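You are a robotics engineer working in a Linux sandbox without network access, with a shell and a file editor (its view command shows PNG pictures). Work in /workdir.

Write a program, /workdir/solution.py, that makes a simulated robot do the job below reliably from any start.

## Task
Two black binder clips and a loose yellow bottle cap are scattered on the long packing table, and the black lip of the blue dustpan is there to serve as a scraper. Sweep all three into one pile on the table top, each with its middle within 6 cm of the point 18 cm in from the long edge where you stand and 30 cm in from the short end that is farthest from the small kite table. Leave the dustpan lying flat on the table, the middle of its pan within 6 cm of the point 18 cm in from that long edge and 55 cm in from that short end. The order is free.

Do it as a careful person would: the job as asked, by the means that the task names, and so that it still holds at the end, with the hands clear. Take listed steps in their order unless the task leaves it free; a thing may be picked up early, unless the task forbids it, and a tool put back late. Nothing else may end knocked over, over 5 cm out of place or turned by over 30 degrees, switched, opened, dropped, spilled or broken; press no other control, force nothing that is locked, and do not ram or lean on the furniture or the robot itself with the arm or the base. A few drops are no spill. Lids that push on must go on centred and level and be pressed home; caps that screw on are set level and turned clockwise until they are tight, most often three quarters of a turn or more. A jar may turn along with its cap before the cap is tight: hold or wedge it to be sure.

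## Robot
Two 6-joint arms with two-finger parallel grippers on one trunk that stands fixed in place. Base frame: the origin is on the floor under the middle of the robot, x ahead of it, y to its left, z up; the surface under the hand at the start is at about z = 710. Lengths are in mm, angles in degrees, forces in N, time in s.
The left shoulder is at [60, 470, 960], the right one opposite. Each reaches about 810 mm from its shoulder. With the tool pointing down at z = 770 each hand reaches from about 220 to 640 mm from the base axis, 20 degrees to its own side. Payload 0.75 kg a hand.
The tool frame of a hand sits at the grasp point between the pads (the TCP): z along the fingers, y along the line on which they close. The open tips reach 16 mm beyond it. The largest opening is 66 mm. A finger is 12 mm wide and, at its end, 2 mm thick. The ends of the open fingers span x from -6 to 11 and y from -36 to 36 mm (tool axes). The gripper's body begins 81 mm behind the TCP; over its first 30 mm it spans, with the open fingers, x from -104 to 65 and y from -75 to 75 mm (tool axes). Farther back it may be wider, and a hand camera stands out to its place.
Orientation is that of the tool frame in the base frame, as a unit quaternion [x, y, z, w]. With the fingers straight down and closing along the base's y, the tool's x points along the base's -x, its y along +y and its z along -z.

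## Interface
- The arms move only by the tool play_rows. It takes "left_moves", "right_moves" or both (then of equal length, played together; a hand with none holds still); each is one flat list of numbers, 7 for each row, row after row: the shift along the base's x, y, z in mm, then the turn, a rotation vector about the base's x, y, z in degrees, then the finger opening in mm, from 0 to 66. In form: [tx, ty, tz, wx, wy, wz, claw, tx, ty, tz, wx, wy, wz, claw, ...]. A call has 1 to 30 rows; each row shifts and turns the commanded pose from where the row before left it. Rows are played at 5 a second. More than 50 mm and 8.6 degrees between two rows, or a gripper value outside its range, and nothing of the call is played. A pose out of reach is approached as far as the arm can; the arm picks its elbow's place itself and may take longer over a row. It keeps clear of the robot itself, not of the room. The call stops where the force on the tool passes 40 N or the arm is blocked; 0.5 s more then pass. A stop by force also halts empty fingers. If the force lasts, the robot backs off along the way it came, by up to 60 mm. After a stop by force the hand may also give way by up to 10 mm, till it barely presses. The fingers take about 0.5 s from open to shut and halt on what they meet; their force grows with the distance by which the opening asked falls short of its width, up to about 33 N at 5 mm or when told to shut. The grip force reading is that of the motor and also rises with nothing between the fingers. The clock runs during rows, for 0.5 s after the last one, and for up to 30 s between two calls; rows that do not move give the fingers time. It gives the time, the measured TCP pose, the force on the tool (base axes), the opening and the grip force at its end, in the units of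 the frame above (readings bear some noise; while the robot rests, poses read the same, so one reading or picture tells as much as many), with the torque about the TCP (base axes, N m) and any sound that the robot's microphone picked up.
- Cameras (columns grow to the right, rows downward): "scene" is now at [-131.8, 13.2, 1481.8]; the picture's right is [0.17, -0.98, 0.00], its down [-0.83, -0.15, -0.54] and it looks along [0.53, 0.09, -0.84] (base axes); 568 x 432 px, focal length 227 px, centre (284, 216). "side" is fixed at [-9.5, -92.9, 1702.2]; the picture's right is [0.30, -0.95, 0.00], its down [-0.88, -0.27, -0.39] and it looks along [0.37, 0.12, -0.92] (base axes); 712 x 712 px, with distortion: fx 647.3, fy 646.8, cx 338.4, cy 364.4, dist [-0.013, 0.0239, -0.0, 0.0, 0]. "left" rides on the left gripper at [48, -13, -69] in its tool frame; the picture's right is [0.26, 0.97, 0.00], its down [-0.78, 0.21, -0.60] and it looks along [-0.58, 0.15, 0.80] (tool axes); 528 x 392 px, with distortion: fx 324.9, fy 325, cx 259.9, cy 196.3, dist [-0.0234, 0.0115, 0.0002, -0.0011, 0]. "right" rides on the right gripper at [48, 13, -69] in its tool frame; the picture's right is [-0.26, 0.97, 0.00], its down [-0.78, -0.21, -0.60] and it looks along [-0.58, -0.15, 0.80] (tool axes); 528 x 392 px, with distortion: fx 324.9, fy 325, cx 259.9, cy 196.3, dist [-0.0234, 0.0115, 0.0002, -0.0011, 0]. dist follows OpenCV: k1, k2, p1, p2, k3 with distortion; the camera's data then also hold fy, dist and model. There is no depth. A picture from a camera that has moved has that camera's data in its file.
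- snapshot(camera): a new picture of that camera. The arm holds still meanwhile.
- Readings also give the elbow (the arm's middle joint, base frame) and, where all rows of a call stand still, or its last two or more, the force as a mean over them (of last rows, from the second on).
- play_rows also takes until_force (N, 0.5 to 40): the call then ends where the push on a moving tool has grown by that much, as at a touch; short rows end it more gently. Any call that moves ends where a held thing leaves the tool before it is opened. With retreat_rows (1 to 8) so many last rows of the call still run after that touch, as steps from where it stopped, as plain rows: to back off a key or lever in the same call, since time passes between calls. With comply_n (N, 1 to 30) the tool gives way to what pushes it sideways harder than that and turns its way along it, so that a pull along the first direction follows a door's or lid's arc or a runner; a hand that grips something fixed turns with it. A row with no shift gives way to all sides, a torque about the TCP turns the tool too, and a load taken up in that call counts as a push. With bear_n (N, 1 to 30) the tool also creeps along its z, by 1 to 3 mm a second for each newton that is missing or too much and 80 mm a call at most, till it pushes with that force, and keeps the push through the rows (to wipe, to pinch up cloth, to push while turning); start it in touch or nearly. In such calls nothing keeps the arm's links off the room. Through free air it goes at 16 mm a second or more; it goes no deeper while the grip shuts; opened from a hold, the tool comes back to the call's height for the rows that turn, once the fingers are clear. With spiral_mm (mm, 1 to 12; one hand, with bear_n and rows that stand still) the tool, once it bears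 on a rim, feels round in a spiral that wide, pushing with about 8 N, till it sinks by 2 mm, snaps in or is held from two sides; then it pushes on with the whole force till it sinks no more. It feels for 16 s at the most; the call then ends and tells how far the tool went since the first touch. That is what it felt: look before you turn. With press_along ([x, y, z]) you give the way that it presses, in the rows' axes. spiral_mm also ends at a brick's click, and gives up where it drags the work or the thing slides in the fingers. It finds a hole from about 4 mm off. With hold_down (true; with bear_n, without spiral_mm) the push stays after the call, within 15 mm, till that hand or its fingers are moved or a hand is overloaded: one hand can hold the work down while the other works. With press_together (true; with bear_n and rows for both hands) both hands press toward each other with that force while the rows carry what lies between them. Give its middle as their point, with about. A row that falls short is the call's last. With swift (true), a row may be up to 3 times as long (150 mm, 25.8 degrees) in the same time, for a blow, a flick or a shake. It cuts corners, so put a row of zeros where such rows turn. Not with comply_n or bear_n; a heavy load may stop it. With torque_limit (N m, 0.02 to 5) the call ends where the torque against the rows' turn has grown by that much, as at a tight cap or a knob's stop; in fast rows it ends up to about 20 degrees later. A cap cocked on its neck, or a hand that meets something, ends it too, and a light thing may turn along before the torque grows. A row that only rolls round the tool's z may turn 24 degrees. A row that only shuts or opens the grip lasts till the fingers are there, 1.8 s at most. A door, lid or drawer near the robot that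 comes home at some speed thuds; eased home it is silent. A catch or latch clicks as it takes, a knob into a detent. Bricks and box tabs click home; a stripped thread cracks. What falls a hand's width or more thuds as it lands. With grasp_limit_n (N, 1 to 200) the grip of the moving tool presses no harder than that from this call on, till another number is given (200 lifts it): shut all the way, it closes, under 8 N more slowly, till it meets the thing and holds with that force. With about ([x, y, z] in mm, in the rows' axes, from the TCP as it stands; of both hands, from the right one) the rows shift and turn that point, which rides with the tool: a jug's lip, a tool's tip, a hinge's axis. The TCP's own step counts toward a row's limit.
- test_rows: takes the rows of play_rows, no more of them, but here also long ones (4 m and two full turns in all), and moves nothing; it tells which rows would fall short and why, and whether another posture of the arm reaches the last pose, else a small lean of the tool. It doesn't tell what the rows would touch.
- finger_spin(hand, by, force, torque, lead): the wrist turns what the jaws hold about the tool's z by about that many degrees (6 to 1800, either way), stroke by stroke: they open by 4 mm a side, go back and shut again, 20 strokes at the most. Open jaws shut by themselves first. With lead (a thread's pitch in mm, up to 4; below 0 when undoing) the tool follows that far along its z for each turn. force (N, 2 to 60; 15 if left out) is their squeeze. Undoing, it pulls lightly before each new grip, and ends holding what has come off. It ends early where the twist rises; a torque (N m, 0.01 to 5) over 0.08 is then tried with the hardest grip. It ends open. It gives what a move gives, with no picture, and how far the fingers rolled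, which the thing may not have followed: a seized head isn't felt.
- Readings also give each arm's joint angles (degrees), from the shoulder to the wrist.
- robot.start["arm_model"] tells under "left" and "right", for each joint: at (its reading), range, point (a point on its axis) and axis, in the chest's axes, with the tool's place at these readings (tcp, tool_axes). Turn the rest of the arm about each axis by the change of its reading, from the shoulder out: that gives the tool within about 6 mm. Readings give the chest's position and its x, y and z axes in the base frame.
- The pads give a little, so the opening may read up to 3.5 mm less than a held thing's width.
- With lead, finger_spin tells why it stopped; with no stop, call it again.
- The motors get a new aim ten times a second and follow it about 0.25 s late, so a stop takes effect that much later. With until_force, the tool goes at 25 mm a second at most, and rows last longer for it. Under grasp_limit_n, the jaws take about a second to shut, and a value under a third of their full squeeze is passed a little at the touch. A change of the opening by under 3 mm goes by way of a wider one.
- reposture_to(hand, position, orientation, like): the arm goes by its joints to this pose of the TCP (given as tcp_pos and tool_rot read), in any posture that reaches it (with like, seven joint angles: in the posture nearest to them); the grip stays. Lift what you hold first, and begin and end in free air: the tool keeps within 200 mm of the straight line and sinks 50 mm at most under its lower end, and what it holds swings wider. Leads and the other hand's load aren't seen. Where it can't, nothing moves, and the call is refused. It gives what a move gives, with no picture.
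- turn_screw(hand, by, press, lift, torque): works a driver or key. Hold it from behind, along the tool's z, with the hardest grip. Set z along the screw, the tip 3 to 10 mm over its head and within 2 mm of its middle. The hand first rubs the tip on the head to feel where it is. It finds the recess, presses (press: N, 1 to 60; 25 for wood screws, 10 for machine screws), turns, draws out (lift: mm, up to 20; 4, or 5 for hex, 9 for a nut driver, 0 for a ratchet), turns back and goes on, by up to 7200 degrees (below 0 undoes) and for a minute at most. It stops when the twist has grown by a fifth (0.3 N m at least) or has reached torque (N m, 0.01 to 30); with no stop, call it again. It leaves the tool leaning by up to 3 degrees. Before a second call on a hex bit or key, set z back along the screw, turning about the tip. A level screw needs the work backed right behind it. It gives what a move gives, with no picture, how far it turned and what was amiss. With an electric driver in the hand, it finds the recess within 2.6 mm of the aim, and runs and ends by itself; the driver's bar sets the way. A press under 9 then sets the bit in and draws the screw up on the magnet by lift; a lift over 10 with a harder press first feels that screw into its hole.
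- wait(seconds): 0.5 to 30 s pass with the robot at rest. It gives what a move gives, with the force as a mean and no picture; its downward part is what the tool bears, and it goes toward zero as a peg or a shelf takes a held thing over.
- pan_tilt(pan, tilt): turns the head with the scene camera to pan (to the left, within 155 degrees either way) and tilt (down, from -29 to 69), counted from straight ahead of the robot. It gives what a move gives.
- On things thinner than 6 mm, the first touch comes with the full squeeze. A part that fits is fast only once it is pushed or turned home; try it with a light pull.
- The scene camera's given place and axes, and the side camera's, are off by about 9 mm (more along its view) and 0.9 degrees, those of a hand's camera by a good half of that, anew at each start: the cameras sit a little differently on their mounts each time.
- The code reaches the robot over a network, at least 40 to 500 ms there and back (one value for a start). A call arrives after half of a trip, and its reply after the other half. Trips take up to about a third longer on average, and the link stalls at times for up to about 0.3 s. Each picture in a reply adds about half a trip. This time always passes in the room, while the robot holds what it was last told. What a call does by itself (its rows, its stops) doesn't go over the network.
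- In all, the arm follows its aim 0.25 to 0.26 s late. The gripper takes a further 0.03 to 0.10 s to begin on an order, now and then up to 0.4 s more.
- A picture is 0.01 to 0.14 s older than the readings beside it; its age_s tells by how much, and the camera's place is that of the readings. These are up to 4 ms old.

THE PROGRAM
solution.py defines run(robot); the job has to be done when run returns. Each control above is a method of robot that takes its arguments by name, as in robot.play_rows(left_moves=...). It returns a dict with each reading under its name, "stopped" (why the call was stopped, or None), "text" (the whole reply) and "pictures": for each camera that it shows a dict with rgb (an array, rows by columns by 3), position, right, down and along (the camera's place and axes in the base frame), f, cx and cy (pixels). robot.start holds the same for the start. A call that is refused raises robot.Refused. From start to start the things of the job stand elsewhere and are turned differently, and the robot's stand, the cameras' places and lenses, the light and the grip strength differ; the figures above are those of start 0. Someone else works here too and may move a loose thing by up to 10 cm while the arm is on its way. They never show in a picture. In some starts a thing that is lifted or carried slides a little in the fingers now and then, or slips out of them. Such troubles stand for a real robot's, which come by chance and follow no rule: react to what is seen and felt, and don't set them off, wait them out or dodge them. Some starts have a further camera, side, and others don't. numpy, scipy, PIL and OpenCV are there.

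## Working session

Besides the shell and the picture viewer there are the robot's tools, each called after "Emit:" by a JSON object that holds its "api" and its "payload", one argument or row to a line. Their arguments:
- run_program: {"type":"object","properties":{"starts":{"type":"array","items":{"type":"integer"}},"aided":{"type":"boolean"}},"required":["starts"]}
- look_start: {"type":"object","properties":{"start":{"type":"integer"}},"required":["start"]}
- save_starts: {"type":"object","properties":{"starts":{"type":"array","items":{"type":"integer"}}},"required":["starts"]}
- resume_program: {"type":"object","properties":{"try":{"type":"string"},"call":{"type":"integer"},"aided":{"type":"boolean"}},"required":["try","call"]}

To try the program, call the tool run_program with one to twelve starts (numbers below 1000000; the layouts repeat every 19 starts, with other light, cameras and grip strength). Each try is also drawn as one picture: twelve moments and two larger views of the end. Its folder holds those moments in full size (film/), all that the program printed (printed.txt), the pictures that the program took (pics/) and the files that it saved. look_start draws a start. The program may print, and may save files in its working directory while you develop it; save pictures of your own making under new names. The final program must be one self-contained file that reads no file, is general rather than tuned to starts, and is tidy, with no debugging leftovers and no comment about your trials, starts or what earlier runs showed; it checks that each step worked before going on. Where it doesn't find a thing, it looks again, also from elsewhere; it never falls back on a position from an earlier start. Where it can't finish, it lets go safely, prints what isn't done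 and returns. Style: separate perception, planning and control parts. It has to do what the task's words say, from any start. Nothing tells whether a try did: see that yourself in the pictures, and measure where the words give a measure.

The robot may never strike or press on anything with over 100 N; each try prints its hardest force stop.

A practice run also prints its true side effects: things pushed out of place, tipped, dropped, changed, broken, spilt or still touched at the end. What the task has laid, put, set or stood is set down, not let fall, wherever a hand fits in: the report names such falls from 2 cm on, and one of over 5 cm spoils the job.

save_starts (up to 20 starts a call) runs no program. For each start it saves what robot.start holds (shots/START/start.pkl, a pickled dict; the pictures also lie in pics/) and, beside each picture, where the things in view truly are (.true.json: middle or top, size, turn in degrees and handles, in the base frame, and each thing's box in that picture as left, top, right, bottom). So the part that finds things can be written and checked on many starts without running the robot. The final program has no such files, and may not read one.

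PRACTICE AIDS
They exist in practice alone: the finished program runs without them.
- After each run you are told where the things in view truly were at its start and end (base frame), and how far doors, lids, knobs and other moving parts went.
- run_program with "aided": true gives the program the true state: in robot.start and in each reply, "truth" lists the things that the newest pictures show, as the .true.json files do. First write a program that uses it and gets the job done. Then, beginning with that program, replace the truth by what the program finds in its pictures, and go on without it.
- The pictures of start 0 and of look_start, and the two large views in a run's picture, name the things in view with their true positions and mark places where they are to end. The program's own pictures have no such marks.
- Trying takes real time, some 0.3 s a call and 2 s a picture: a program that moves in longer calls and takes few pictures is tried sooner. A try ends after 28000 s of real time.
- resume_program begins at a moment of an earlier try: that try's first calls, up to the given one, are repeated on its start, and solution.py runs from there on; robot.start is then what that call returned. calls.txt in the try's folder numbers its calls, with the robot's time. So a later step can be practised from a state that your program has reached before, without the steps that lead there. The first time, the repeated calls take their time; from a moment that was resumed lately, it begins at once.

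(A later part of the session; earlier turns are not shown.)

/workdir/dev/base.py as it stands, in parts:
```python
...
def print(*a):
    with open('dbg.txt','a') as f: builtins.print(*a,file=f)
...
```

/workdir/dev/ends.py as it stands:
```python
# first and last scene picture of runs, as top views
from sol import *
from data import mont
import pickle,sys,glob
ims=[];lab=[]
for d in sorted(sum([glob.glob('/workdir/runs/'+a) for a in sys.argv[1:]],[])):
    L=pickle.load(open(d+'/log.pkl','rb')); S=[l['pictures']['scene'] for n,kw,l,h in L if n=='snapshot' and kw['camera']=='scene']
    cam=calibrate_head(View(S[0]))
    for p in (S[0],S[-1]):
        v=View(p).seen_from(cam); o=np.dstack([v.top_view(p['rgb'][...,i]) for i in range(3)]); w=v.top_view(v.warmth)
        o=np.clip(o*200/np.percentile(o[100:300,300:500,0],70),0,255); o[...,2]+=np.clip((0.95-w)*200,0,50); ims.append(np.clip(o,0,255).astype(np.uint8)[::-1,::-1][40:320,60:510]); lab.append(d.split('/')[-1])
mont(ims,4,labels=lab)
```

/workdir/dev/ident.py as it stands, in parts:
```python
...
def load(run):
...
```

View /workdir/pics/a.png

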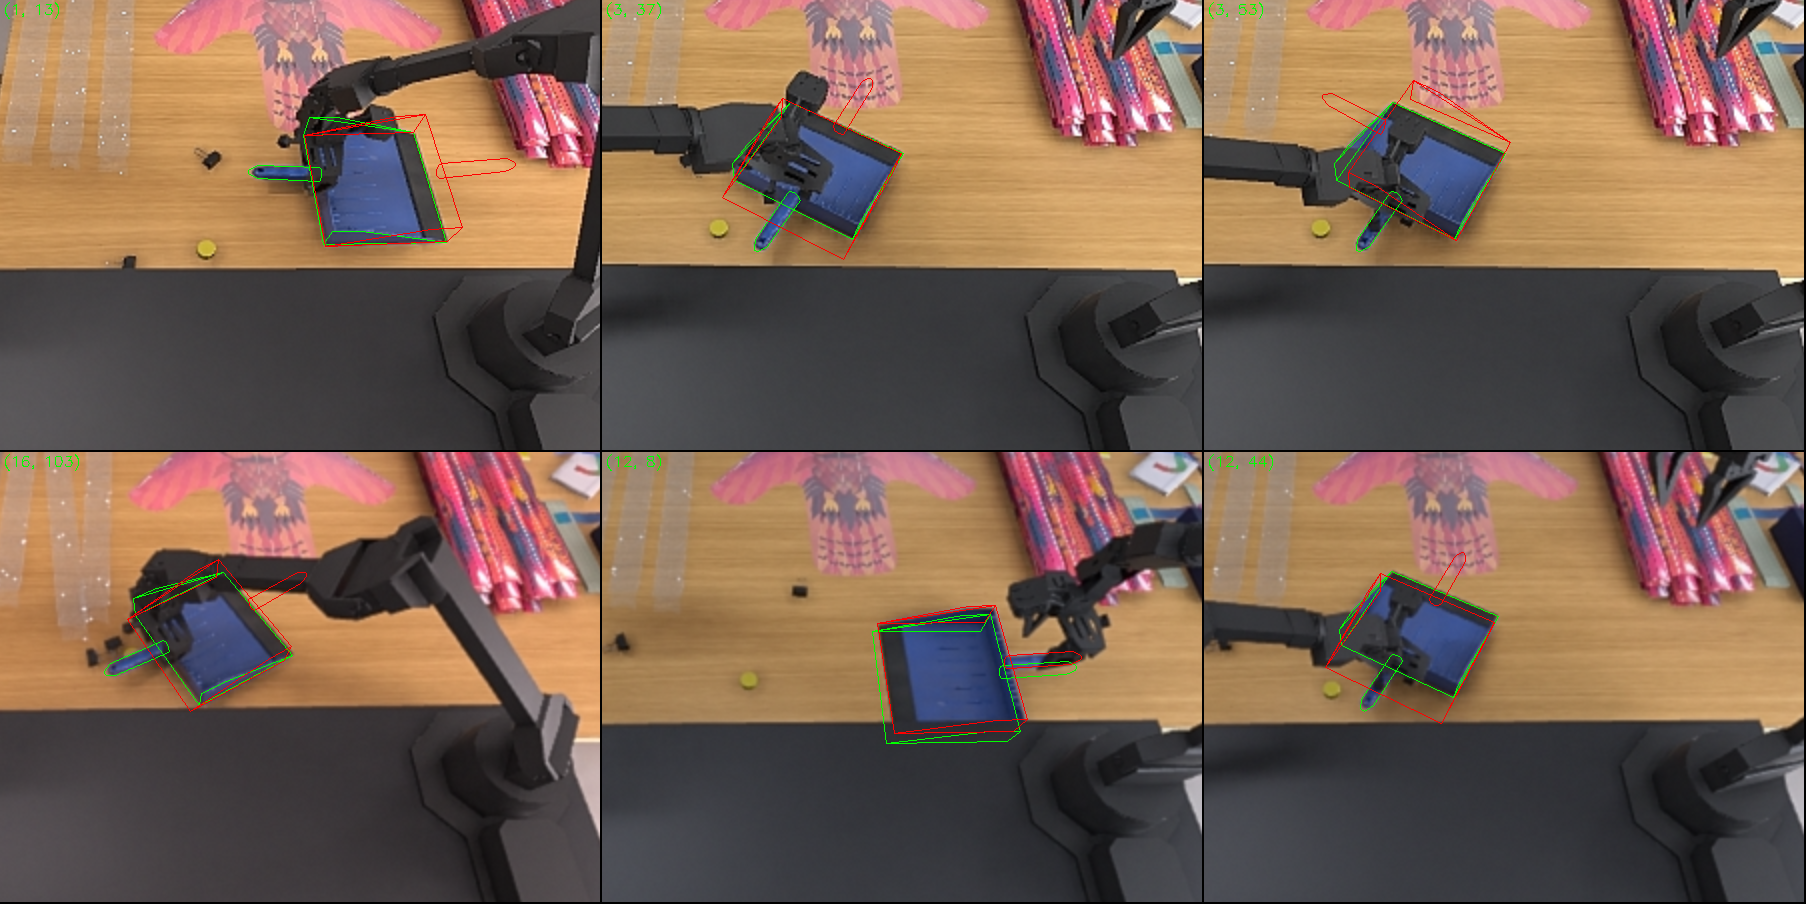

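```bash
cd /workdir/dev && python ends.py '013*'; cd ..; cat runs/013_start10/dbg.txt | cut -c1-190 | head -150
```

```text
  5   9.4 TABLE pile (356.5,89.0) yaw 0.33
  6   9.4 SEEN cap(273,-21):138 clip(463,-32):161 clip(379,177):90
  6   9.4 PICK right lean 8 slide 35 pan lip (324,-411) yaw -93.3 true (322,-415) -93.3
  9  20.0   over (-1.8,5.0,-0.1) (2.1,2.7,3.5)
 13  27.2     r 3 tcp(338,-183,749) op21 F8 lip(322,-415) z(0,0) y-93 p0 rel(0,-8,0) g(-233,2,39) l(270,-20) b(369,190) b(456,-19)
 14  29.0     r 5 tcp(372,-183,776) op21 F16 lip(356,-410) z(0,0) y-93 p6 rel(0,-14,0) g(-234,2,40)
 15  31.4     r 16 tcp(374,-216,838) op0 F9 lip(357,-417) z(0,0) y-93 p0 rel(1,-7,0) g(-202,5,128) STOP stopped in row 8 (right hand): the held thing left the tool; the commanded pose is now
 15  31.4 PRINT Trying again: the right arm stopped: stopped in row 8 (right hand): the held thing left the tool; the commanded pose is now the measured one
 16  33.2     r 3 tcp(373,-215,837) op66 F12 lip(357,-417) z(0,0) y-93 p0 rel(0,-7,0) g(-203,5,127)
 19  40.9 SEEN cap(273,-21):138 clip(463,-32):161 clip(379,176):90
 19  40.9 PICK right lean 8 slide 0 pan lip (358,-413) yaw -93.4 true (357,-417) -93.3
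 22  49.4   over (-2.0,4.9,-0.1) (2.2,2.6,3.5)
 26  56.9     r 3 tcp(373,-185,749) op21 F6 lip(357,-417) z(0,0) y-93 p0 rel(0,-8,0) g(-233,1,39)
 27  58.4     r 3 tcp(374,-187,775) op21 F18 lip(357,-414) z(0,0) y-93 p6 rel(0,-14,0) g(-234,2,39)
 28  61.4     r 16 tcp(371,-237,870) op0 F5 lip(354,-423) z(0,0) y-94 p0 rel(0,-7,1) g(-187,2,160) STOP stopped in row 12 (right hand): the held thing left the tool; the commanded pose is no
 28  61.4 PRINT Trying again: the right arm stopped: stopped in row 12 (right hand): the held thing left the tool; the commanded pose is now the measured one
 29  63.2     r 3 tcp(371,-236,870) op66 F5 lip(354,-423) z(0,0) y-94 p0 rel(1,-7,1) g(-187,2,160)
 32  71.0 SEEN cap(273,-21):137 clip(463,-32):161 clip(379,176):90
 32  71.0 PICK right lean 8 slide 0 pan lip (354,-419) yaw -94.9 true (354,-423) -94.6
 35  79.5   over (-1.8,4.6,-0.2) (2.2,2.5,3.3)
 39  86.7     r 3 tcp(375,-190,750) op22 F6 lip(354,-423) z(0,0) y-94 p0 rel(0,-8,0) g(-234,2,40)
 40  88.1     r 3 tcp(376,-193,775) op22 F19 lip(355,-422) z(1,0) y-94 p5 rel(0,-13,0) g(-235,2,40)
 41  92.2     r 16 tcp(372,-247,945) op21 F11 lip(357,-365) z(13,14) y-95 p46 rel(0,-54,0) g(-242,3,67)
 42  92.2   hold (-7.5,13.0,-15.5) (0.0,0.3,0.1) hinge 55.2
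 42  92.2 SEEN cap(273,-20):137 clip(463,-32):161 clip(379,177):90
 42  92.2 SWEEP right push (502,-76)->(378,65) yaw 110 pitch 39 skew -21 score 148 exp (273,-20) (366,78) (379,177)
 43 100.2     r 30 tcp(532,-244,939) op21 F22 lip(552,-109) z(19,20) y82 p41 rel(3,-56,-1) g(-241,0,65)
 44 102.0     r 5 tcp(560,-243,938) op21 F27 lip(515,-112) z(19,26) y111 p41 rel(2,-57,-1) g(-240,0,64)
 45 102.0   hold (0.4,-23.9,-0.7) (1.1,-3.0,1.0) hinge 60.2
 46 103.9     r 2 tcp(561,-222,938) op21 F31 lip(504,-76) z(36,34) y110 p36 rel(-1,-57,0) g(-240,-1,64)
 47 105.7     r 5 tcp(559,-214,908) op21 F30 lip(504,-74) z(1,1) y110 p37 rel(0,-56,0) g(-240,0,64)
 48 108.2     r 8 tcp(496,-148,907) op21 F28 lip(445,-8) z(-1,-1) y109 p37 rel(0,-54,0) g(-240,-1,64) l(270,-20) b(369,190) b(438,18)
 49 110.6     r 8 tcp(433,-77,905) op21 F9 lip(381,65) z(0,0) y109 p37 rel(0,-51,1) g(-239,-1,64) l(270,-20) b(369,190) b(385,95)
 50 111.8     r 2 tcp(446,-88,904) op21 F24 lip(391,56) z(0,0) y110 p36 rel(0,-50,0) g(-239,-1,64)
 51 113.7     r 5 tcp(450,-93,944) op21 F10 lip(399,28) z(25,22) y111 p43 rel(0,-57,-1) g(-239,-1,64)
 52 113.7   hold (3.0,-4.8,-4.8) (0.2,-0.4,0.7) hinge 59.1
 53 115.5     r 2 tcp(480,-109,961) op21 F29 lip(428,8) z(39,34) y110 p44 rel(-1,-58,0) g(-241,-2,65)
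 54 115.5   hold (1.7,-2.2,-2.6) (-0.3,0.8,0.5) hinge 61.8
 54 115.5 SEEN cap(273,-21):137 clip(390,80):34 clip(379,177):90
 54 115.5 SWEEP right drag (419,237)->(405,123) yaw 61 pitch 31 skew -21 score 83 exp (273,-21) (390,80) (369,101)
 55 119.2     r 10 tcp(328,88,926) op21 F24 lip(422,225) z(20,34) y60 p33 rel(3,-64,2) g(-243,3,66)
 56 119.2   hold (-5.6,-0.1,-4.3) (-1.8,-3.4,-1.3) hinge 63.9
 57 121.2     r 2 tcp(329,90,926) op21 F28 lip(419,241) z(37,35) y60 p30 rel(-1,-63,1) g(-243,3,65)
 58 123.0     r 5 tcp(335,91,898) op21 F24 lip(416,239) z(2,0) y61 p32 rel(0,-63,0) g(-243,3,65)
 59 124.8     r 5 tcp(328,52,904) op0 F19 lip(418,206) z(14,29) y51 p-3 rel(7,-25,8) g(-165,-36,182) l(270,-20) b(367,185) b(385,95) STOP stopped in row 5 (right hand): the held thing left t
 59 124.8 PRINT Trying again: the right arm stopped: stopped in row 5 (right hand): the held thing left the tool; the commanded pose is now the measured one
 60 126.7     r 3 tcp(328,53,904) op66 F10 lip(418,206) z(14,29) y51 p-3 rel(7,-25,8) g(-165,-35,182)
 77 151.4 SEEN cap(275,-29):143
 77 151.4 PICK left lean -15 slide 0 pan lip (441,199) yaw 48.0 true (418,206) 51.7
 80 157.2   over None
 80 157.2 PRINT Trying again: the dustpan is not under the hand
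 96 184.5 SEEN cap(274,-31):145
 96 184.5 PICK left lean -15 slide 0 pan lip (441,199) yaw 47.9 true (418,206) 51.7
 99 190.3   over None
 99 190.3 PRINT Trying again: the dustpan is not under the hand
115 217.5 SEEN cap(275,-31):145
115 217.5 PICK left lean -15 slide 0 pan lip (441,199) yaw 47.9 true (418,206) 51.7
118 223.4   over None
118 223.4 PRINT Trying again: the dustpan is not under the hand
134 251.5 SEEN cap(275,-31):144
134 251.5 PICK left lean -15 slide 0 pan lip (441,199) yaw 47.9 true (418,206) 51.7
137 257.4   over (18.3,1.8,-7.3) (-1.3,2.8,-8.0)
141 264.8     l 3 tcp(264,24,757) op22 F4 lip(418,205) z(14,29) y49 p-3 rel(4,19,-2) g(-235,0,42)
142 266.2     l 3 tcp(268,26,782) op22 F20 lip(415,207) z(6,19) y51 p3 rel(3,12,-3) g(-237,0,43)
143 270.6     l 18 tcp(321,81,966) op22 F12 lip(446,233) z(103,100) y50 p27 rel(0,-28,-3) g(-246,3,44)
144 270.6   hold (-6.2,-0.3,-7.4) (-1.4,-1.6,4.6) hinge 27.4
144 270.6 SEEN cap(273,-21):137 clip(376,92):19 clip(394,79):38
144 270.6 SWEEP left drag (275,-86)->(343,30) yaw -120 pitch 31 skew 0 score 132 exp (331,78) (376,92) (394,79)
145 278.2     l 29 tcp(405,66,978) op22 F31 lip(322,-71) z(73,80) y-119 p39 rel(1,-36,0) g(-246,-2,43)
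146 278.2   hold (-9.6,-11.7,-1.3) (-0.0,0.0,-0.4) hinge 36.3
146 278.2 PRINT Trying again: a thing is not where it was seen
147 278.2   hold (0.6,0.3,-1.9) (-0.2,-0.4,-0.2) hinge 36.0
148 281.4     l 6 tcp(474,126,964) op22 F34 lip(475,-35) z(60,62) y-89 p40 rel(1,-45,-2) g(-248,-1,44)
149 281.4   hold (-3.5,-4.9,4.9) (-0.1,-1.8,1.1) hinge 46.2
149 281.4 SEEN cap(273,-21):137 clip(389,79):34 clip(373,170):82
149 281.4 SWEEP left drag (271,-82)->(352,26) yaw -127 pitch 39 skew 0 score 114 exp (343,71) (389,79) (373,170)
150 284.5     l 7 tcp(416,55,959) op22 F33 lip(308,-81) z(61,70) y-126 p36 rel(2,-44,1) g(-249,-1,44)
151 284.5   hold (-3.5,0.9,-0.4) (1.3,1.8,-0.5) hinge 45.3
152 286.7     l 4 tcp(369,54,935) op22 F29 lip(264,-77) z(35,39) y-128 p38 rel(0,-45,0) g(-248,-2,44)
153 288.5     l 5 tcp(370,50,904) op22 F20 lip(275,-79) z(0,0) y-127 p40 rel(1,-44,0) g(-248,-2,43)
154 290.6     l 6 tcp(407,106,904) op22 F20 lip(309,-20) z(-1,0) y-128 p40 rel(0,-41,1) g(-248,-2,44) l(302,24) b(367,185) b(385,95)
155 292.6     l 6 tcp(452,159,903) op22 F19 lip(354,31) z(1,0) y-128 p39 rel(0,-39,1) g(-247,-1,45) l(344,77) b(367,185) b(385,95)
156 293.9     l 2 tcp(440,148,904) op21 F24 lip(342,21) z(0,-1) y-128 p40 rel(-1,-39,1) g(-248,-1,44) l(344,78) b(367,185) b(385,95)
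157 296.3     l 8 tcp(436,141,955) op21 F11 lip(325,-1) z(69,70) y-127 p33 rel(0,-40,0) g(-247,-1,45)
158 296.3   hold (-0.8,1.7,3.0) (0.3,0.4,-0.2) hinge 40.6
159 300.0     l 11 tcp(443,133,946) op21 F20 lip(523,-41) z(78,67) y-67 p30 rel(-3,-40,-1) g(-248,0,44)
160 300.0   hold (3.0,-2.3,4.6) (1.7,-4.2,0.1) hinge 41.5
160 300.0 SEEN cap(347,76):15 clip(389,80):33 clip(373,170):82
160 300.0 SWEEP left push (330,250)->(308,143) yaw -112 pitch 47 skew -11 score 102 exp (347,76) (389,80) (360,104)
161 303.7     l 10 tcp(377,377,976) op21 F17 lip(328,282) z(30,40) y-112 p54 rel(3,-51,2) g(-250,-1,45)
162 303.7   hold (-12.8,-1.2,-5.4) (0.9,2.2,-0.8) hinge 53.0
163 305.7     l 3 tcp(386,384,952) op21 F5 lip(327,254) z(28,33) y-112 p45 rel(0,-51,0) g(-251,0,45)
164 307.6     l 5 tcp(387,381,922) op22 F13 lip(335,250) z(0,0) y-111 p45 rel(0,-49,0) g(-250,-1,45)
165 309.4     l 5 tcp(381,329,920) op21 F14 lip(327,197) z(0,0) y-112 p45 rel(0,-46,0) g(-250,0,45) l(344,78) b(360,169) b(385,95)
166 311.2     l 5 tcp(371,272,922) op21 F15 lip(320,142) z(-1,-1) y-112 p46 rel(0,-45,0) g(-250,-1,45) l(344,78) b(342,119) b(385,91)
167 312.5     l 2 tcp(369,294,921) op21 F16 lip(314,163) z(0,1) y-112 p45 rel(0,-45,0) g(-250,-1,45)
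168 314.4     l 5 tcp(374,296,969) op21 F11 lip(321,165) z(48,49) y-112 p45 rel(0,-45,-1) g(-249,-1,45)
169 314.4   hold (6.3,-1.2,0.3) (-0.4,-0.9,0.6) hinge 45.5
169 314.4 SEEN cap(347,78):14 clip(388,76):33 clip(356,109):20
169 314.4 LAY left lip (388,-275) yaw -75 lean 24 slide (0)
170 318.8     l 14 tcp(346,-69,908) op21 F25 lip(387,-232) z(3,5) y-74 p40 rel(0,-63,0) g(-253,1,40)
171 318.8   hold (3.0,-7.0,8.8) (-0.0,0.0,0.3) hinge 64.0
172 322.3     l 10 tcp(344,-70,847) op21 F27 lip(398,-279) z(0,0) y-74 p22 rel(0,-47,0) g(-252,2,43)
173 324.5     l 7 tcp(335,-37,768) op21 F6 lip(393,-277) z(-1,-1) y-75 p2 rel(0,-27,0) g(-250,5,46)
174 325.8     l 2 tcp(336,-36,756) op21 F11 lip(395,-278) z(1,1) y-75 p0 rel(0,-24,0) g(-249,5,46)
175 327.6     l 3 tcp(334,-33,749) op66 F7 lip(395,-278) z(0,0) y-75 p0 rel(0,-24,0) g(-252,4,39)
178 332.8 SEEN cap(347,77):14 clip(389,76):35 clip(355,109):20
178 332.8 PRINT The clips and the cap are in the pile, and the dustpan lies at its place.
178 332.8 END l(344,78) b(342,119) b(385,91) pan middle (6,1)
```

View /workdir/pics/a.png

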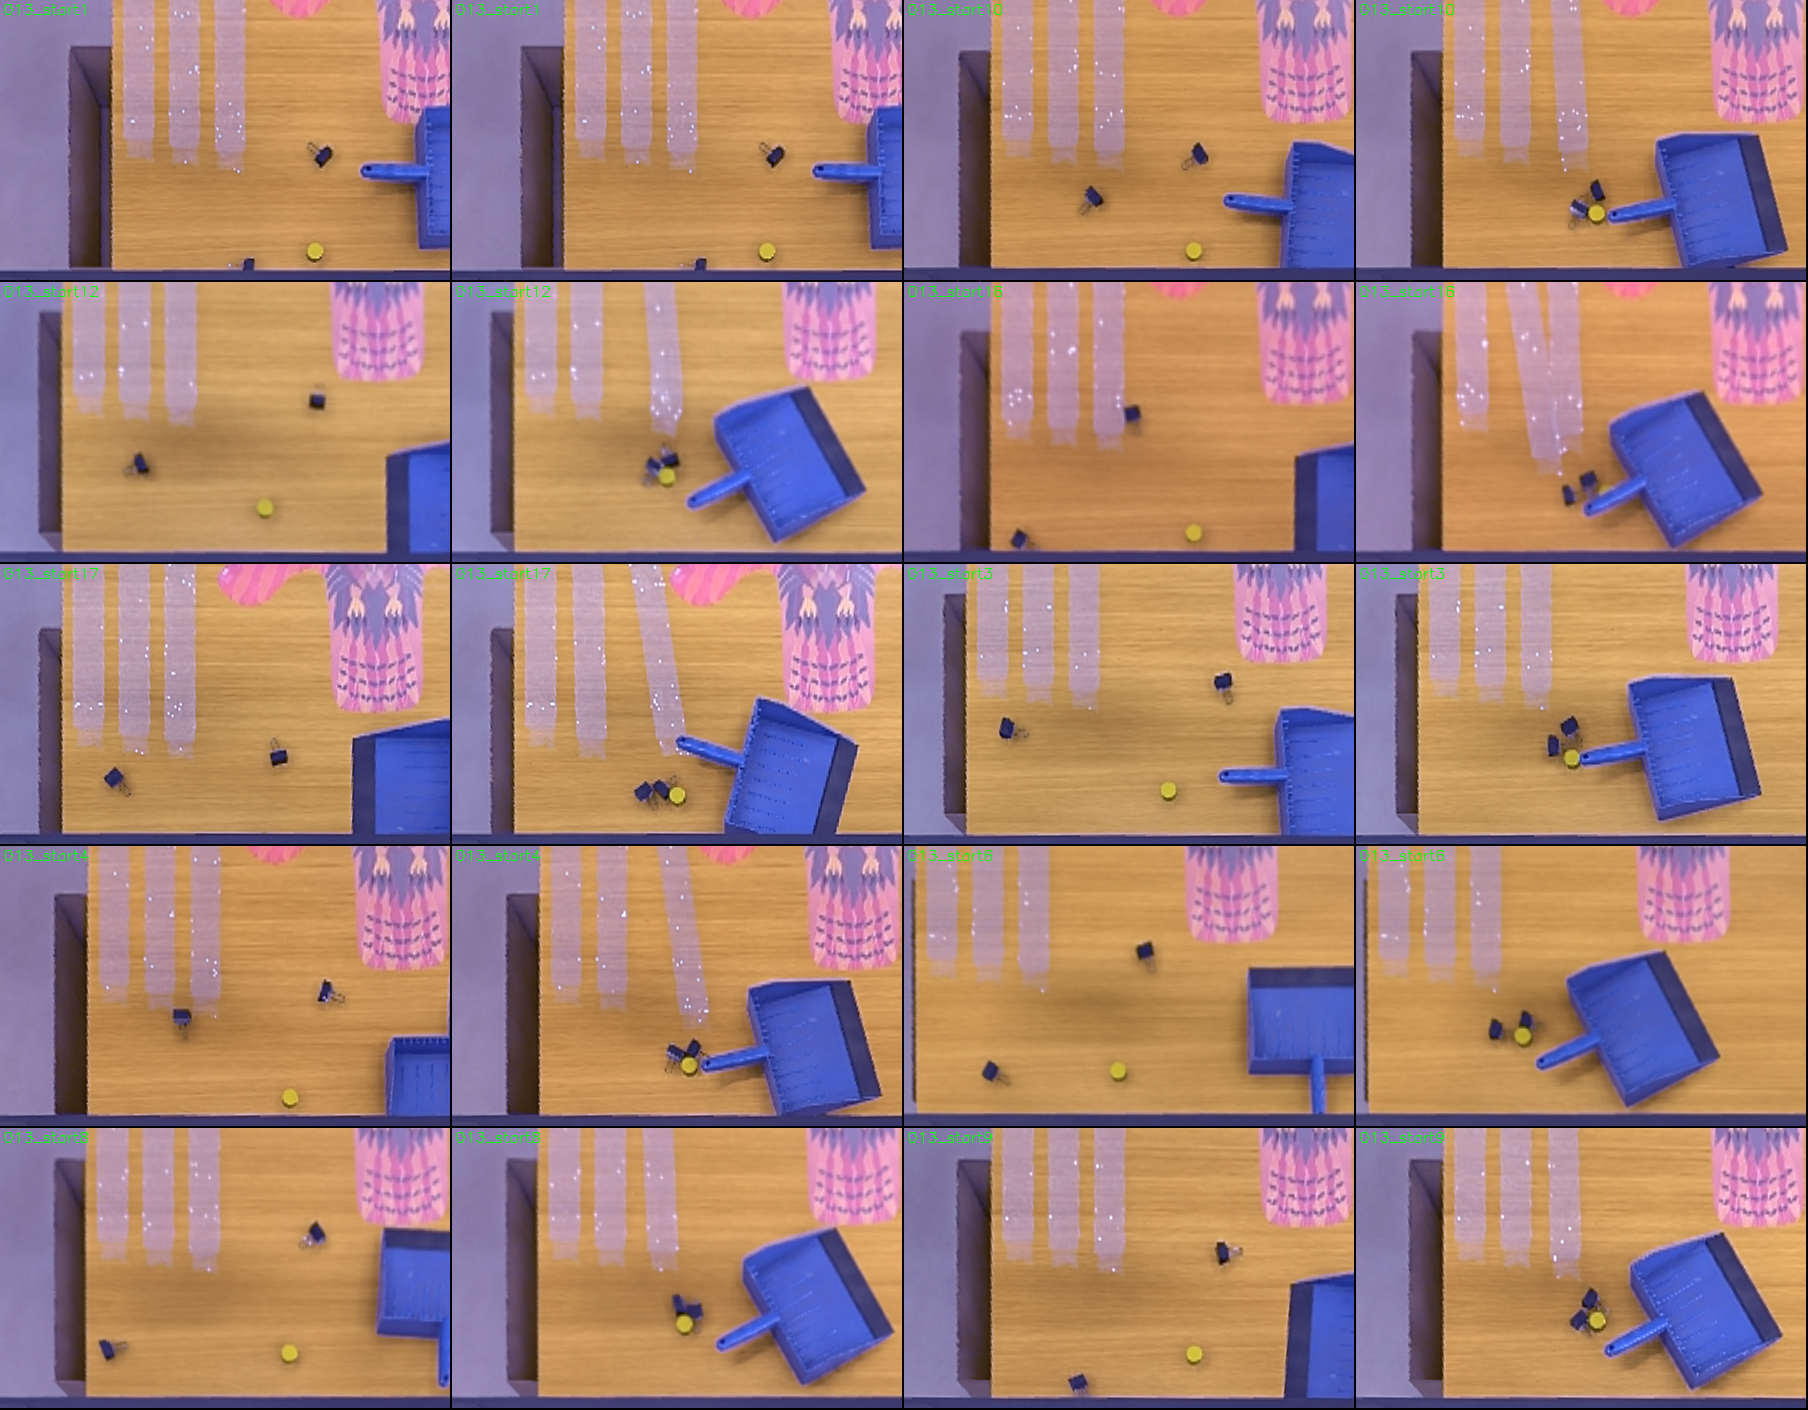

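```bash
cd /workdir/dev && cat > t2.py <<'E'
import pickle,glob,numpy as np
for d in sorted(glob.glob('../runs/01[123]*')):
    L=pickle.load(open(d+'/log.pkl','rb')); o={}
    for n,kw,l,h in L:
        if n=='play_rows':
            for hand in('left','right'):
                if 15<l[hand+'_opening']<30: o.setdefault(hand,[]).append(l[hand+'_grasp_force'])
    print(d,{k:(round(np.median(v),1),round(min(v),1)) for k,v in o.items()})
E
python t2.py; cd ..; grep -B4 -A1 'left the tool' runs/012_start7/dbg.txt | cut -c1-200; for s in 3 4 6 8 9 12 16 17; do echo $s; grep -A3 ' over ' runs/013_start$s/dbg.txt | grep 'op2' | cut -c1-130; done; python - <<'E'
import pickle,numpy as np
np.set_printoptions(suppress=True,precision=1,linewidth=200)
L=pickle.load(open('/workdir/runs/013_start10/log.pkl','rb'))
for i in (13,14,15,28): print(np.reshape(list(L[i][1].values())[0],(-1,7))); print(L[i][2]['text'])
E
```

```text
../runs/011_start0 {'right': (np.float64(33.0), 32.5), 'left': (np.float64(33.0), 32.3)}
../runs/011_start2 {'right': (np.float64(33.0), 32.2), 'left': (np.float64(32.9), 32.6)}
../runs/012_start0 {'right': (np.float64(33.2), 32.8), 'left': (np.float64(33.0), 32.6)}
../runs/012_start17 {'right': (np.float64(22.0), 21.3), 'left': (np.float64(22.0), 21.3)}
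../runs/012_start2 {'right': (np.float64(33.1), 32.5), 'left': (np.float64(33.0), 32.7)}
../runs/012_start7 {'right': (np.float64(33.0), 32.5), 'left': (np.float64(33.0), 32.1)}
../runs/013_start1 {}
../runs/013_start10 {'right': (np.float64(32.9), 32.4), 'left': (np.float64(33.1), 32.7)}
../runs/013_start12 {'right': (np.float64(33.0), 32.1), 'left': (np.float64(33.0), 32.4)}
../runs/013_start16 {'right': (np.float64(33.0), 32.8), 'left': (np.float64(33.0), 32.4)}
../runs/013_start17 {'right': (np.float64(21.9), 21.6), 'left': (np.float64(22.0), 21.5)}
../runs/013_start3 {'right': (np.float64(33.1), 32.4), 'left': (np.float64(33.0), 32.6)}
../runs/013_start4 {'right': (np.float64(27.2), 26.3), 'left': (np.float64(26.9), 26.2)}
../runs/013_start6 {'right': (np.float64(33.0), 32.8), 'left': (np.float64(33.0), 32.4)}
../runs/013_start8 {'right': (np.float64(32.9), 32.1), 'left': (np.float64(33.0), 32.5)}
../runs/013_start9 {'right': (np.float64(25.0), 24.6), 'left': (np.float64(25.0), 24.5)}
 47  96.2     l 12 tcp(355,-65,903) op22 F12 lip(343,-287) z(93,93) y-93 p14 rel(0,-38,0) g(-240,0,42)
 48  96.2   hold (-4.0,-11.9,4.3) (-0.1,-2.6,0.6) hinge 39.7
 48  96.2 SEEN cap(273,-21):138 clip(433,307):230 clip(377,82):22
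 48  96.2 SWEEP left push (377,388)->(291,147) yaw -109 pitch 42 swoop 0 score 137 exp (273,-21) (361,105) (377,82)
 49  98.0     l 22 tcp(355,-66,914) op0 F17 lip(351,-254) z(0,16) y-93 p0 rel(7,-24,-1) g(-188,-20,195) STOP stopped in row 1 (left hand): the held thing left the tool; the commanded pose is now the m
 54 104.0 SEEN cap(272,-21):138 clip(432,307):230 clip(380,86):24
3
 13  25.9     r 3 tcp(322,-171,751) op22 F10 lip(344,-408) z(0,0) y-85 p0 rel(0,-8,0) g(-238,-4,41) l(320,30) b(442,338) b(524,-85
 14  27.3     r 3 tcp(321,-174,775) op22 F18 lip(347,-406) z(0,0) y-84 p5 rel(0,-13,-1) g(-239,-5,41)
 15  31.3     r 16 tcp(326,-231,944) op21 F12 lip(347,-417) z(76,73) y-86 p31 rel(0,-39,0) g(-243,-6,37)
301 616.4     l 3 tcp(328,-59,753) op21 F3 lip(539,-167) z(0,0) y-29 p0 rel(0,-24,0) g(-236,-9,43)
302 617.9     l 3 tcp(332,-62,775) op22 F11 lip(537,-171) z(0,1) y-30 p5 rel(0,-29,0) g(-237,-9,43)
303 620.9     l 11 tcp(348,-67,904) op22 F11 lip(539,-165) z(80,80) y-29 p17 rel(0,-42,0) g(-239,-9,43)
4
 20  34.0     r 3 tcp(402,-253,750) op20 F5 lip(170,-265) z(0,0) y-177 p0 rel(0,-8,-1) g(-233,1,40)
 21  36.3     r 8 tcp(471,-248,781) op20 F17 lip(246,-256) z(1,1) y-177 p7 rel(0,-15,0) g(-233,0,38)
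 22  40.1     r 16 tcp(420,-256,947) op20 F11 lip(227,-259) z(101,100) y-179 p26 rel(-1,-34,2) g(-233,-2,37)
 50  93.2     l 3 tcp(367,-35,752) op22 F10 lip(367,-272) z(0,0) y-90 p0 rel(0,-24,1) g(-238,-1,42)
 51  94.4     l 3 tcp(364,-37,774) op22 F10 lip(363,-271) z(0,1) y-90 p5 rel(0,-29,0) g(-239,-1,42)
 52  97.2     l 11 tcp(362,-54,900) op21 F11 lip(356,-275) z(82,82) y-91 p16 rel(0,-40,1) g(-243,1,41)
6
 13  23.6     r 3 tcp(298,-251,751) op22 F4 lip(536,-251) z(0,0) y0 p0 rel(0,-8,1) g(-239,2,41) l(320,130) b(314,371) b(545,71)
 14  24.9     r 3 tcp(306,-247,775) op22 F13 lip(540,-249) z(0,0) y0 p5 rel(0,-14,0) g(-240,2,42)
 15  28.9     r 16 tcp(356,-252,945) op22 F12 lip(545,-260) z(77,77) y-1 p31 rel(0,-39,1) g(-244,4,37)
 32  59.1     l 3 tcp(316,-32,754) op22 F9 lip(486,-186) z(0,0) y-43 p0 rel(0,-17,-1) g(-230,-4,44)
 33  60.5     l 3 tcp(315,-30,775) op22 F14 lip(481,-184) z(0,-1) y-43 p5 rel(0,-21,0) g(-231,-4,45)
 34  64.0     l 14 tcp(340,-55,922) op22 F12 lip(494,-193) z(92,93) y-43 p19 rel(1,-34,-1) g(-234,-5,45)
8
 15  22.5     r 3 tcp(339,-315,751) op21 F11 lip(572,-333) z(0,0) y-2 p0 rel(0,-8,0) g(-234,6,41) l(320,-20) b(335,329) b(551,-63)
 16  23.7     r 3 tcp(347,-312,777) op21 F13 lip(574,-331) z(-1,-1) y-3 p6 rel(0,-15,0) g(-235,5,41)
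 17  27.5     r 16 tcp(397,-319,943) op21 F12 lip(576,-329) z(74,74) y-2 p31 rel(0,-39,-1) g(-236,2,40)
 65 104.4     l 3 tcp(355,-58,752) op21 F5 lip(464,-264) z(0,0) y-61 p0 rel(0,-24,1) g(-234,1,42)
 66 105.6     l 3 tcp(356,-60,774) op22 F11 lip(463,-263) z(0,0) y-61 p5 rel(0,-28,0) g(-235,1,43)
 67 108.4     l 11 tcp(364,-76,901) op21 F11 lip(464,-263) z(80,80) y-61 p17 rel(0,-41,0) g(-235,0,42)
9
 13  19.3     r 3 tcp(332,-441,748) op22 F6 lip(348,-208) z(0,0) y86 p0 rel(0,-8,0) g(-234,1,38) l(320,-20) b(251,206) b(527,-92)
 14  20.5     r 3 tcp(333,-435,773) op22 F14 lip(351,-205) z(0,0) y86 p6 rel(0,-14,0) g(-236,2,38)
 15  24.3     r 16 tcp(339,-384,940) op21 F12 lip(343,-187) z(81,82) y88 p29 rel(0,-37,-2) g(-244,-1,33)
 43  76.1     l 3 tcp(375,-52,755) op22 F17 lip(425,-275) z(0,0) y-78 p0 rel(0,-24,0) g(-229,-6,45)
 44  77.3     l 3 tcp(376,-53,776) op22 F12 lip(422,-272) z(1,0) y-79 p4 rel(0,-29,1) g(-229,-5,46)
 45  80.2     l 11 tcp(378,-72,904) op22 F12 lip(414,-275) z(79,76) y-81 p18 rel(-1,-42,3) g(-232,-3,47)
12
 17  28.8     r 3 tcp(352,-484,750) op21 F6 lip(361,-250) z(0,0) y87 p0 rel(0,-8,-1) g(-235,-1,40) l(320,30) b(403,292) b(550,-76)
 18  30.1     r 3 tcp(353,-481,778) op21 F12 lip(360,-253) z(0,0) y88 p6 rel(0,-15,-1) g(-235,-1,40)
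 19  34.1     r 16 tcp(357,-426,946) op21 F11 lip(366,-250) z(78,78) y86 p31 rel(-1,-40,0) g(-233,-1,40)
 70 128.0     l 3 tcp(332,-49,752) op21 F7 lip(538,-162) z(0,0) y-29 p0 rel(0,-24,0) g(-234,-2,42)
 71 129.3     l 3 tcp(335,-53,774) op21 F11 lip(535,-167) z(0,0) y-29 p5 rel(0,-29,0) g(-235,-2,42)
 72 132.2     l 11 tcp(350,-58,901) op21 F12 lip(538,-164) z(85,85) y-29 p16 rel(0,-40,0) g(-236,-2,41)
16
 13  19.8     r 3 tcp(309,-458,750) op22 F4 lip(308,-222) z(0,0) y90 p0 rel(0,-8,-1) g(-236,-1,41) l(270,-20) b(252,314) b(494,98)
 14  21.4     r 5 tcp(349,-451,776) op22 F12 lip(350,-220) z(0,1) y89 p5 rel(-1,-13,0) g(-236,0,42)
 15  25.2     r 16 tcp(347,-402,945) op22 F11 lip(347,-225) z(64,64) y89 p33 rel(0,-42,0) g(-242,0,44)
 32  59.9     l 3 tcp(357,-43,751) op22 F13 lip(355,-274) z(0,0) y-91 p0 rel(0,-24,1) g(-232,-3,41)
 33  61.1     l 3 tcp(358,-47,771) op22 F12 lip(357,-274) z(0,0) y-90 p4 rel(0,-28,0) g(-232,-3,41)
 34  64.1     l 12 tcp(357,-63,901) op22 F12 lip(351,-277) z(87,87) y-91 p16 rel(0,-40,1) g(-235,-2,41)
17
 14  22.3     r 3 tcp(310,-383,750) op22 F6 lip(311,-146) z(0,0) y90 p0 rel(0,-8,0) g(-236,1,40) l(220,30) b(335,320) b(403,6)
 15  24.2     r 5 tcp(349,-375,778) op22 F11 lip(344,-144) z(0,0) y91 p6 rel(-1,-15,-1) g(-238,1,40)
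 16  27.9     r 15 tcp(348,-325,944) op22 F11 lip(343,-140) z(78,77) y91 p31 rel(0,-39,-2) g(-239,-1,38)
[[0. 0. 0. 0. 0. 0. 0.]
 [0. 0. 0. 0. 0. 0. 0.]
 [0. 0. 0. 0. 0. 0. 0.]]
clock: 27.2
left_tcp_pos: [386.1, 410.2, 1047.9]
left_tool_rot: [0.789, 0.601, -0.072, -0.105]
left_force: [4.8, -0.4, -1.4]
left_mean force: [4.74, -1.29, -1.25]
left_ft_torque: [-0.09, -0.1, 0.02]
left_opening: 66.1
left_grasp_force: 0.0
left_joint angles: [11.5, 4.3, 0.0, 88.3, -1.8, 101.9, -94.2]
left_elbow: [141.1, 455.2, 1256.9]
right_tcp_pos: [337.7, -183.1, 749.4]
right_tool_rot: [0.745, 0.661, -0.049, 0.078]
right_force: [1.7, 2.0, 8.3]
right_mean force: [-0.35, -0.76, 7.02]
right_ft_torque: [-0.41, 0.25, -0.11]
right_opening: 21.4
right_grasp_force: 32.4
right_joint angles: [49.9, 35.5, 0.0, 102.8, -10.6, 49.1, 154.2]
right_elbow: [205.3, -298.1, 1169.2]
right joints allow a turn about the tool's z of: [20.0, -330.0]
chest position: [-0.0, 0.0, 959.9]
chest axes: [[1.0, 0.0, 0.0001], [0.0, 1.0, 0.0], [-0.0001, 0.0, 1.0]]
head pan, tilt: [-0.1, 66.0]
[[ 4.4  3.4 24.   1.7 -1.3 -0.   0. ]
 [ 0.1 -1.7  8.8  0.1  0.1 -0.   0. ]
 [11.5 -0.9 -9.6 -1.   0.8 -0.   0. ]
 [11.6 -0.8  2.8 -0.1  0.  -0.   0. ]
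 [11.6 -0.8  2.8 -0.1  0.  -0.   0. ]]
clock: 29.0
left_tcp_pos: [386.1, 410.2, 1048.0]
left_tool_rot: [0.789, 0.601, -0.072, -0.105]
left_force: [4.1, -0.8, -0.8]
left_ft_torque: [-0.05, -0.05, 0.04]
left_opening: 66.1
left_grasp_force: 0.0
left_joint angles: [11.5, 4.3, 0.0, 88.3, -1.8, 101.9, -94.2]
left_elbow: [141.1, 455.2, 1256.9]
right_tcp_pos: [372.4, -183.4, 775.5]
right_tool_rot: [0.746, 0.661, -0.042, 0.073]
right_force: [-11.1, -11.5, 1.6]
right_ft_torque: [0.33, -0.32, 0.04]
right_opening: 21.4
right_grasp_force: 33.0
right_joint angles: [46.2, 34.5, 0.0, 97.5, -9.8, 53.8, 149.2]
right_elbow: [212.4, -315.2, 1171.7]
right joints allow a turn about the tool's z of: [20.0, -320.0]
chest position: [0.1, 0.0, 959.9]
chest axes: [[1.0, 0.0, 0.0], [0.0, 1.0, 0.0], [0.0, 0.0, 1.0]]
head pan, tilt: [-0.1, 66.0]
[[-0.3 -5.3 23.2  0.8 -0.8 -0.   0. ]
 [-0.4 -5.4  9.6 -0.2  0.1 -0.   0. ]
 [-0.4 -5.4  9.6 -0.2  0.1 -0.   0. ]
 [-0.4 -5.4  9.6 -0.2  0.1 -0.   0. ]
 [-0.4 -5.4  9.6 -0.2  0.1 -0.   0. ]
 [-0.7 -6.5  8.4 -0.1  0.  -0.   0. ]
 [-0.7 -6.5  8.4 -0.1  0.  -0.   0. ]
 [-0.7 -6.5  8.4 -0.1  0.  -0.   0. ]
 [-0.7 -6.5  8.4 -0.1  0.  -0.   0. ]
 [-0.7 -6.5  8.4 -0.1  0.  -0.   0. ]
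 [ 4.1  3.6 16.8  0.7 -0.8 -0.   0. ]
 [-0.4 -0.4 12.5  0.   0.   0.   0. ]
 [-0.4 -0.4 12.5  0.   0.   0.   0. ]
 [-0.4 -0.4 12.5  0.   0.   0.   0. ]
 [-0.4 -0.4 12.5  0.  -0.   0.   0. ]
 [-0.4 -0.4 12.4  0.   0.  -0.   0. ]]
clock: 31.4
left_tcp_pos: [386.1, 410.3, 1048.2]
left_tool_rot: [0.789, 0.601, -0.071, -0.105]
left_force: [-2.6, -0.3, -1.7]
left_ft_torque: [-0.15, -0.19, -0.02]
left_opening: 66.1
left_grasp_force: 0.1
left_joint angles: [11.5, 4.2, 0.0, 88.3, -1.9, 101.9, -94.2]
left_elbow: [141.1, 455.2, 1256.9]
right_tcp_pos: [373.8, -215.9, 838.4]
right_tool_rot: [0.747, 0.659, -0.043, 0.074]
right_force: [-7.1, -6.4, 2.8]
right_ft_torque: [-0.21, 0.14, 0.06]
right_opening: 0.1
right_grasp_force: 24.4
right_joint angles: [43.1, 24.1, 0.0, 101.5, -9.6, 60.0, 145.4]
right_elbow: [188.7, -348.4, 1209.0]
right joints allow a turn about the tool's z of: [30.0, -320.0]
chest position: [0.1, 0.0, 959.9]
chest axes: [[1.0, 0.0, 0.0], [0.0, 1.0, 0.0], [0.0, 0.0, 1.0]]
head pan, tilt: [-0.1, 66.0]
stopped in row 8 (right hand): the held thing left the tool; the commanded pose is now the measured one
[[-0.7 -4.9  9.7 -0.1  0.1 -0.   0. ]
 [-0.7 -4.9  9.7 -0.1  0.1 -0.   0. ]
 [-0.7 -4.9  9.7 -0.1  0.1 -0.   0. ]
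 [-0.7 -4.9  9.7 -0.1  0.1 -0.   0. ]
 [-0.7 -4.9  9.7 -0.1  0.1 -0.   0. ]
 [-0.7 -6.5  8.4 -0.1  0.  -0.   0. ]
 [-0.7 -6.5  8.4 -0.1  0.  -0.   0. ]
 [-0.7 -6.5  8.4 -0.1  0.  -0.   0. ]
 [-0.7 -6.5  8.4 -0.1  0.  -0.   0. ]
 [-0.7 -6.5  8.4 -0.1  0.  -0.   0. ]
 [ 4.1  3.6 16.8  0.7 -0.8  0.   0. ]
 [-0.4 -0.4 12.5  0.   0.   0.   0. ]
 [-0.4 -0.4 12.5  0.   0.   0.   0. ]
 [-0.4 -0.4 12.5 -0.   0.   0.   0. ]
 [-0.4 -0.4 12.5  0.   0.   0.   0. ]
 [-0.4 -0.4 12.4  0.   0.   0.   0. ]]
clock: 61.4
left_tcp_pos: [386.0, 410.2, 1048.0]
left_tool_rot: [0.79, 0.6, -0.071, -0.106]
left_force: [-0.9, -0.4, 0.7]
left_ft_torque: [-0.04, -0.01, -0.04]
left_opening: 66.1
left_grasp_force: 0.0
left_joint angles: [11.5, 4.2, 0.0, 88.3, -1.9, 101.9, -94.1]
left_elbow: [141.1, 455.2, 1256.9]
right_tcp_pos: [371.0, -237.1, 870.3]
right_tool_rot: [0.748, 0.658, -0.045, 0.074]
right_force: [-1.6, -2.5, 4.4]
right_ft_torque: [-0.27, 0.21, 0.03]
right_opening: 0.1
right_grasp_force: 25.6
right_joint angles: [41.2, 18.3, 0.0, 103.7, -9.5, 63.4, 143.1]
right_elbow: [173.1, -370.0, 1225.2]
right joints allow a turn about the tool's z of: [30.0, -310.0]
chest position: [0.1, 0.0, 959.9]
chest axes: [[1.0, 0.0, 0.0], [0.0, 1.0, 0.0], [0.0, 0.0, 1.0]]
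head pan, tilt: [-0.1, 66.0]
stopped in row 12 (right hand): the held thing left the tool; the commanded pose is now the measured one
```

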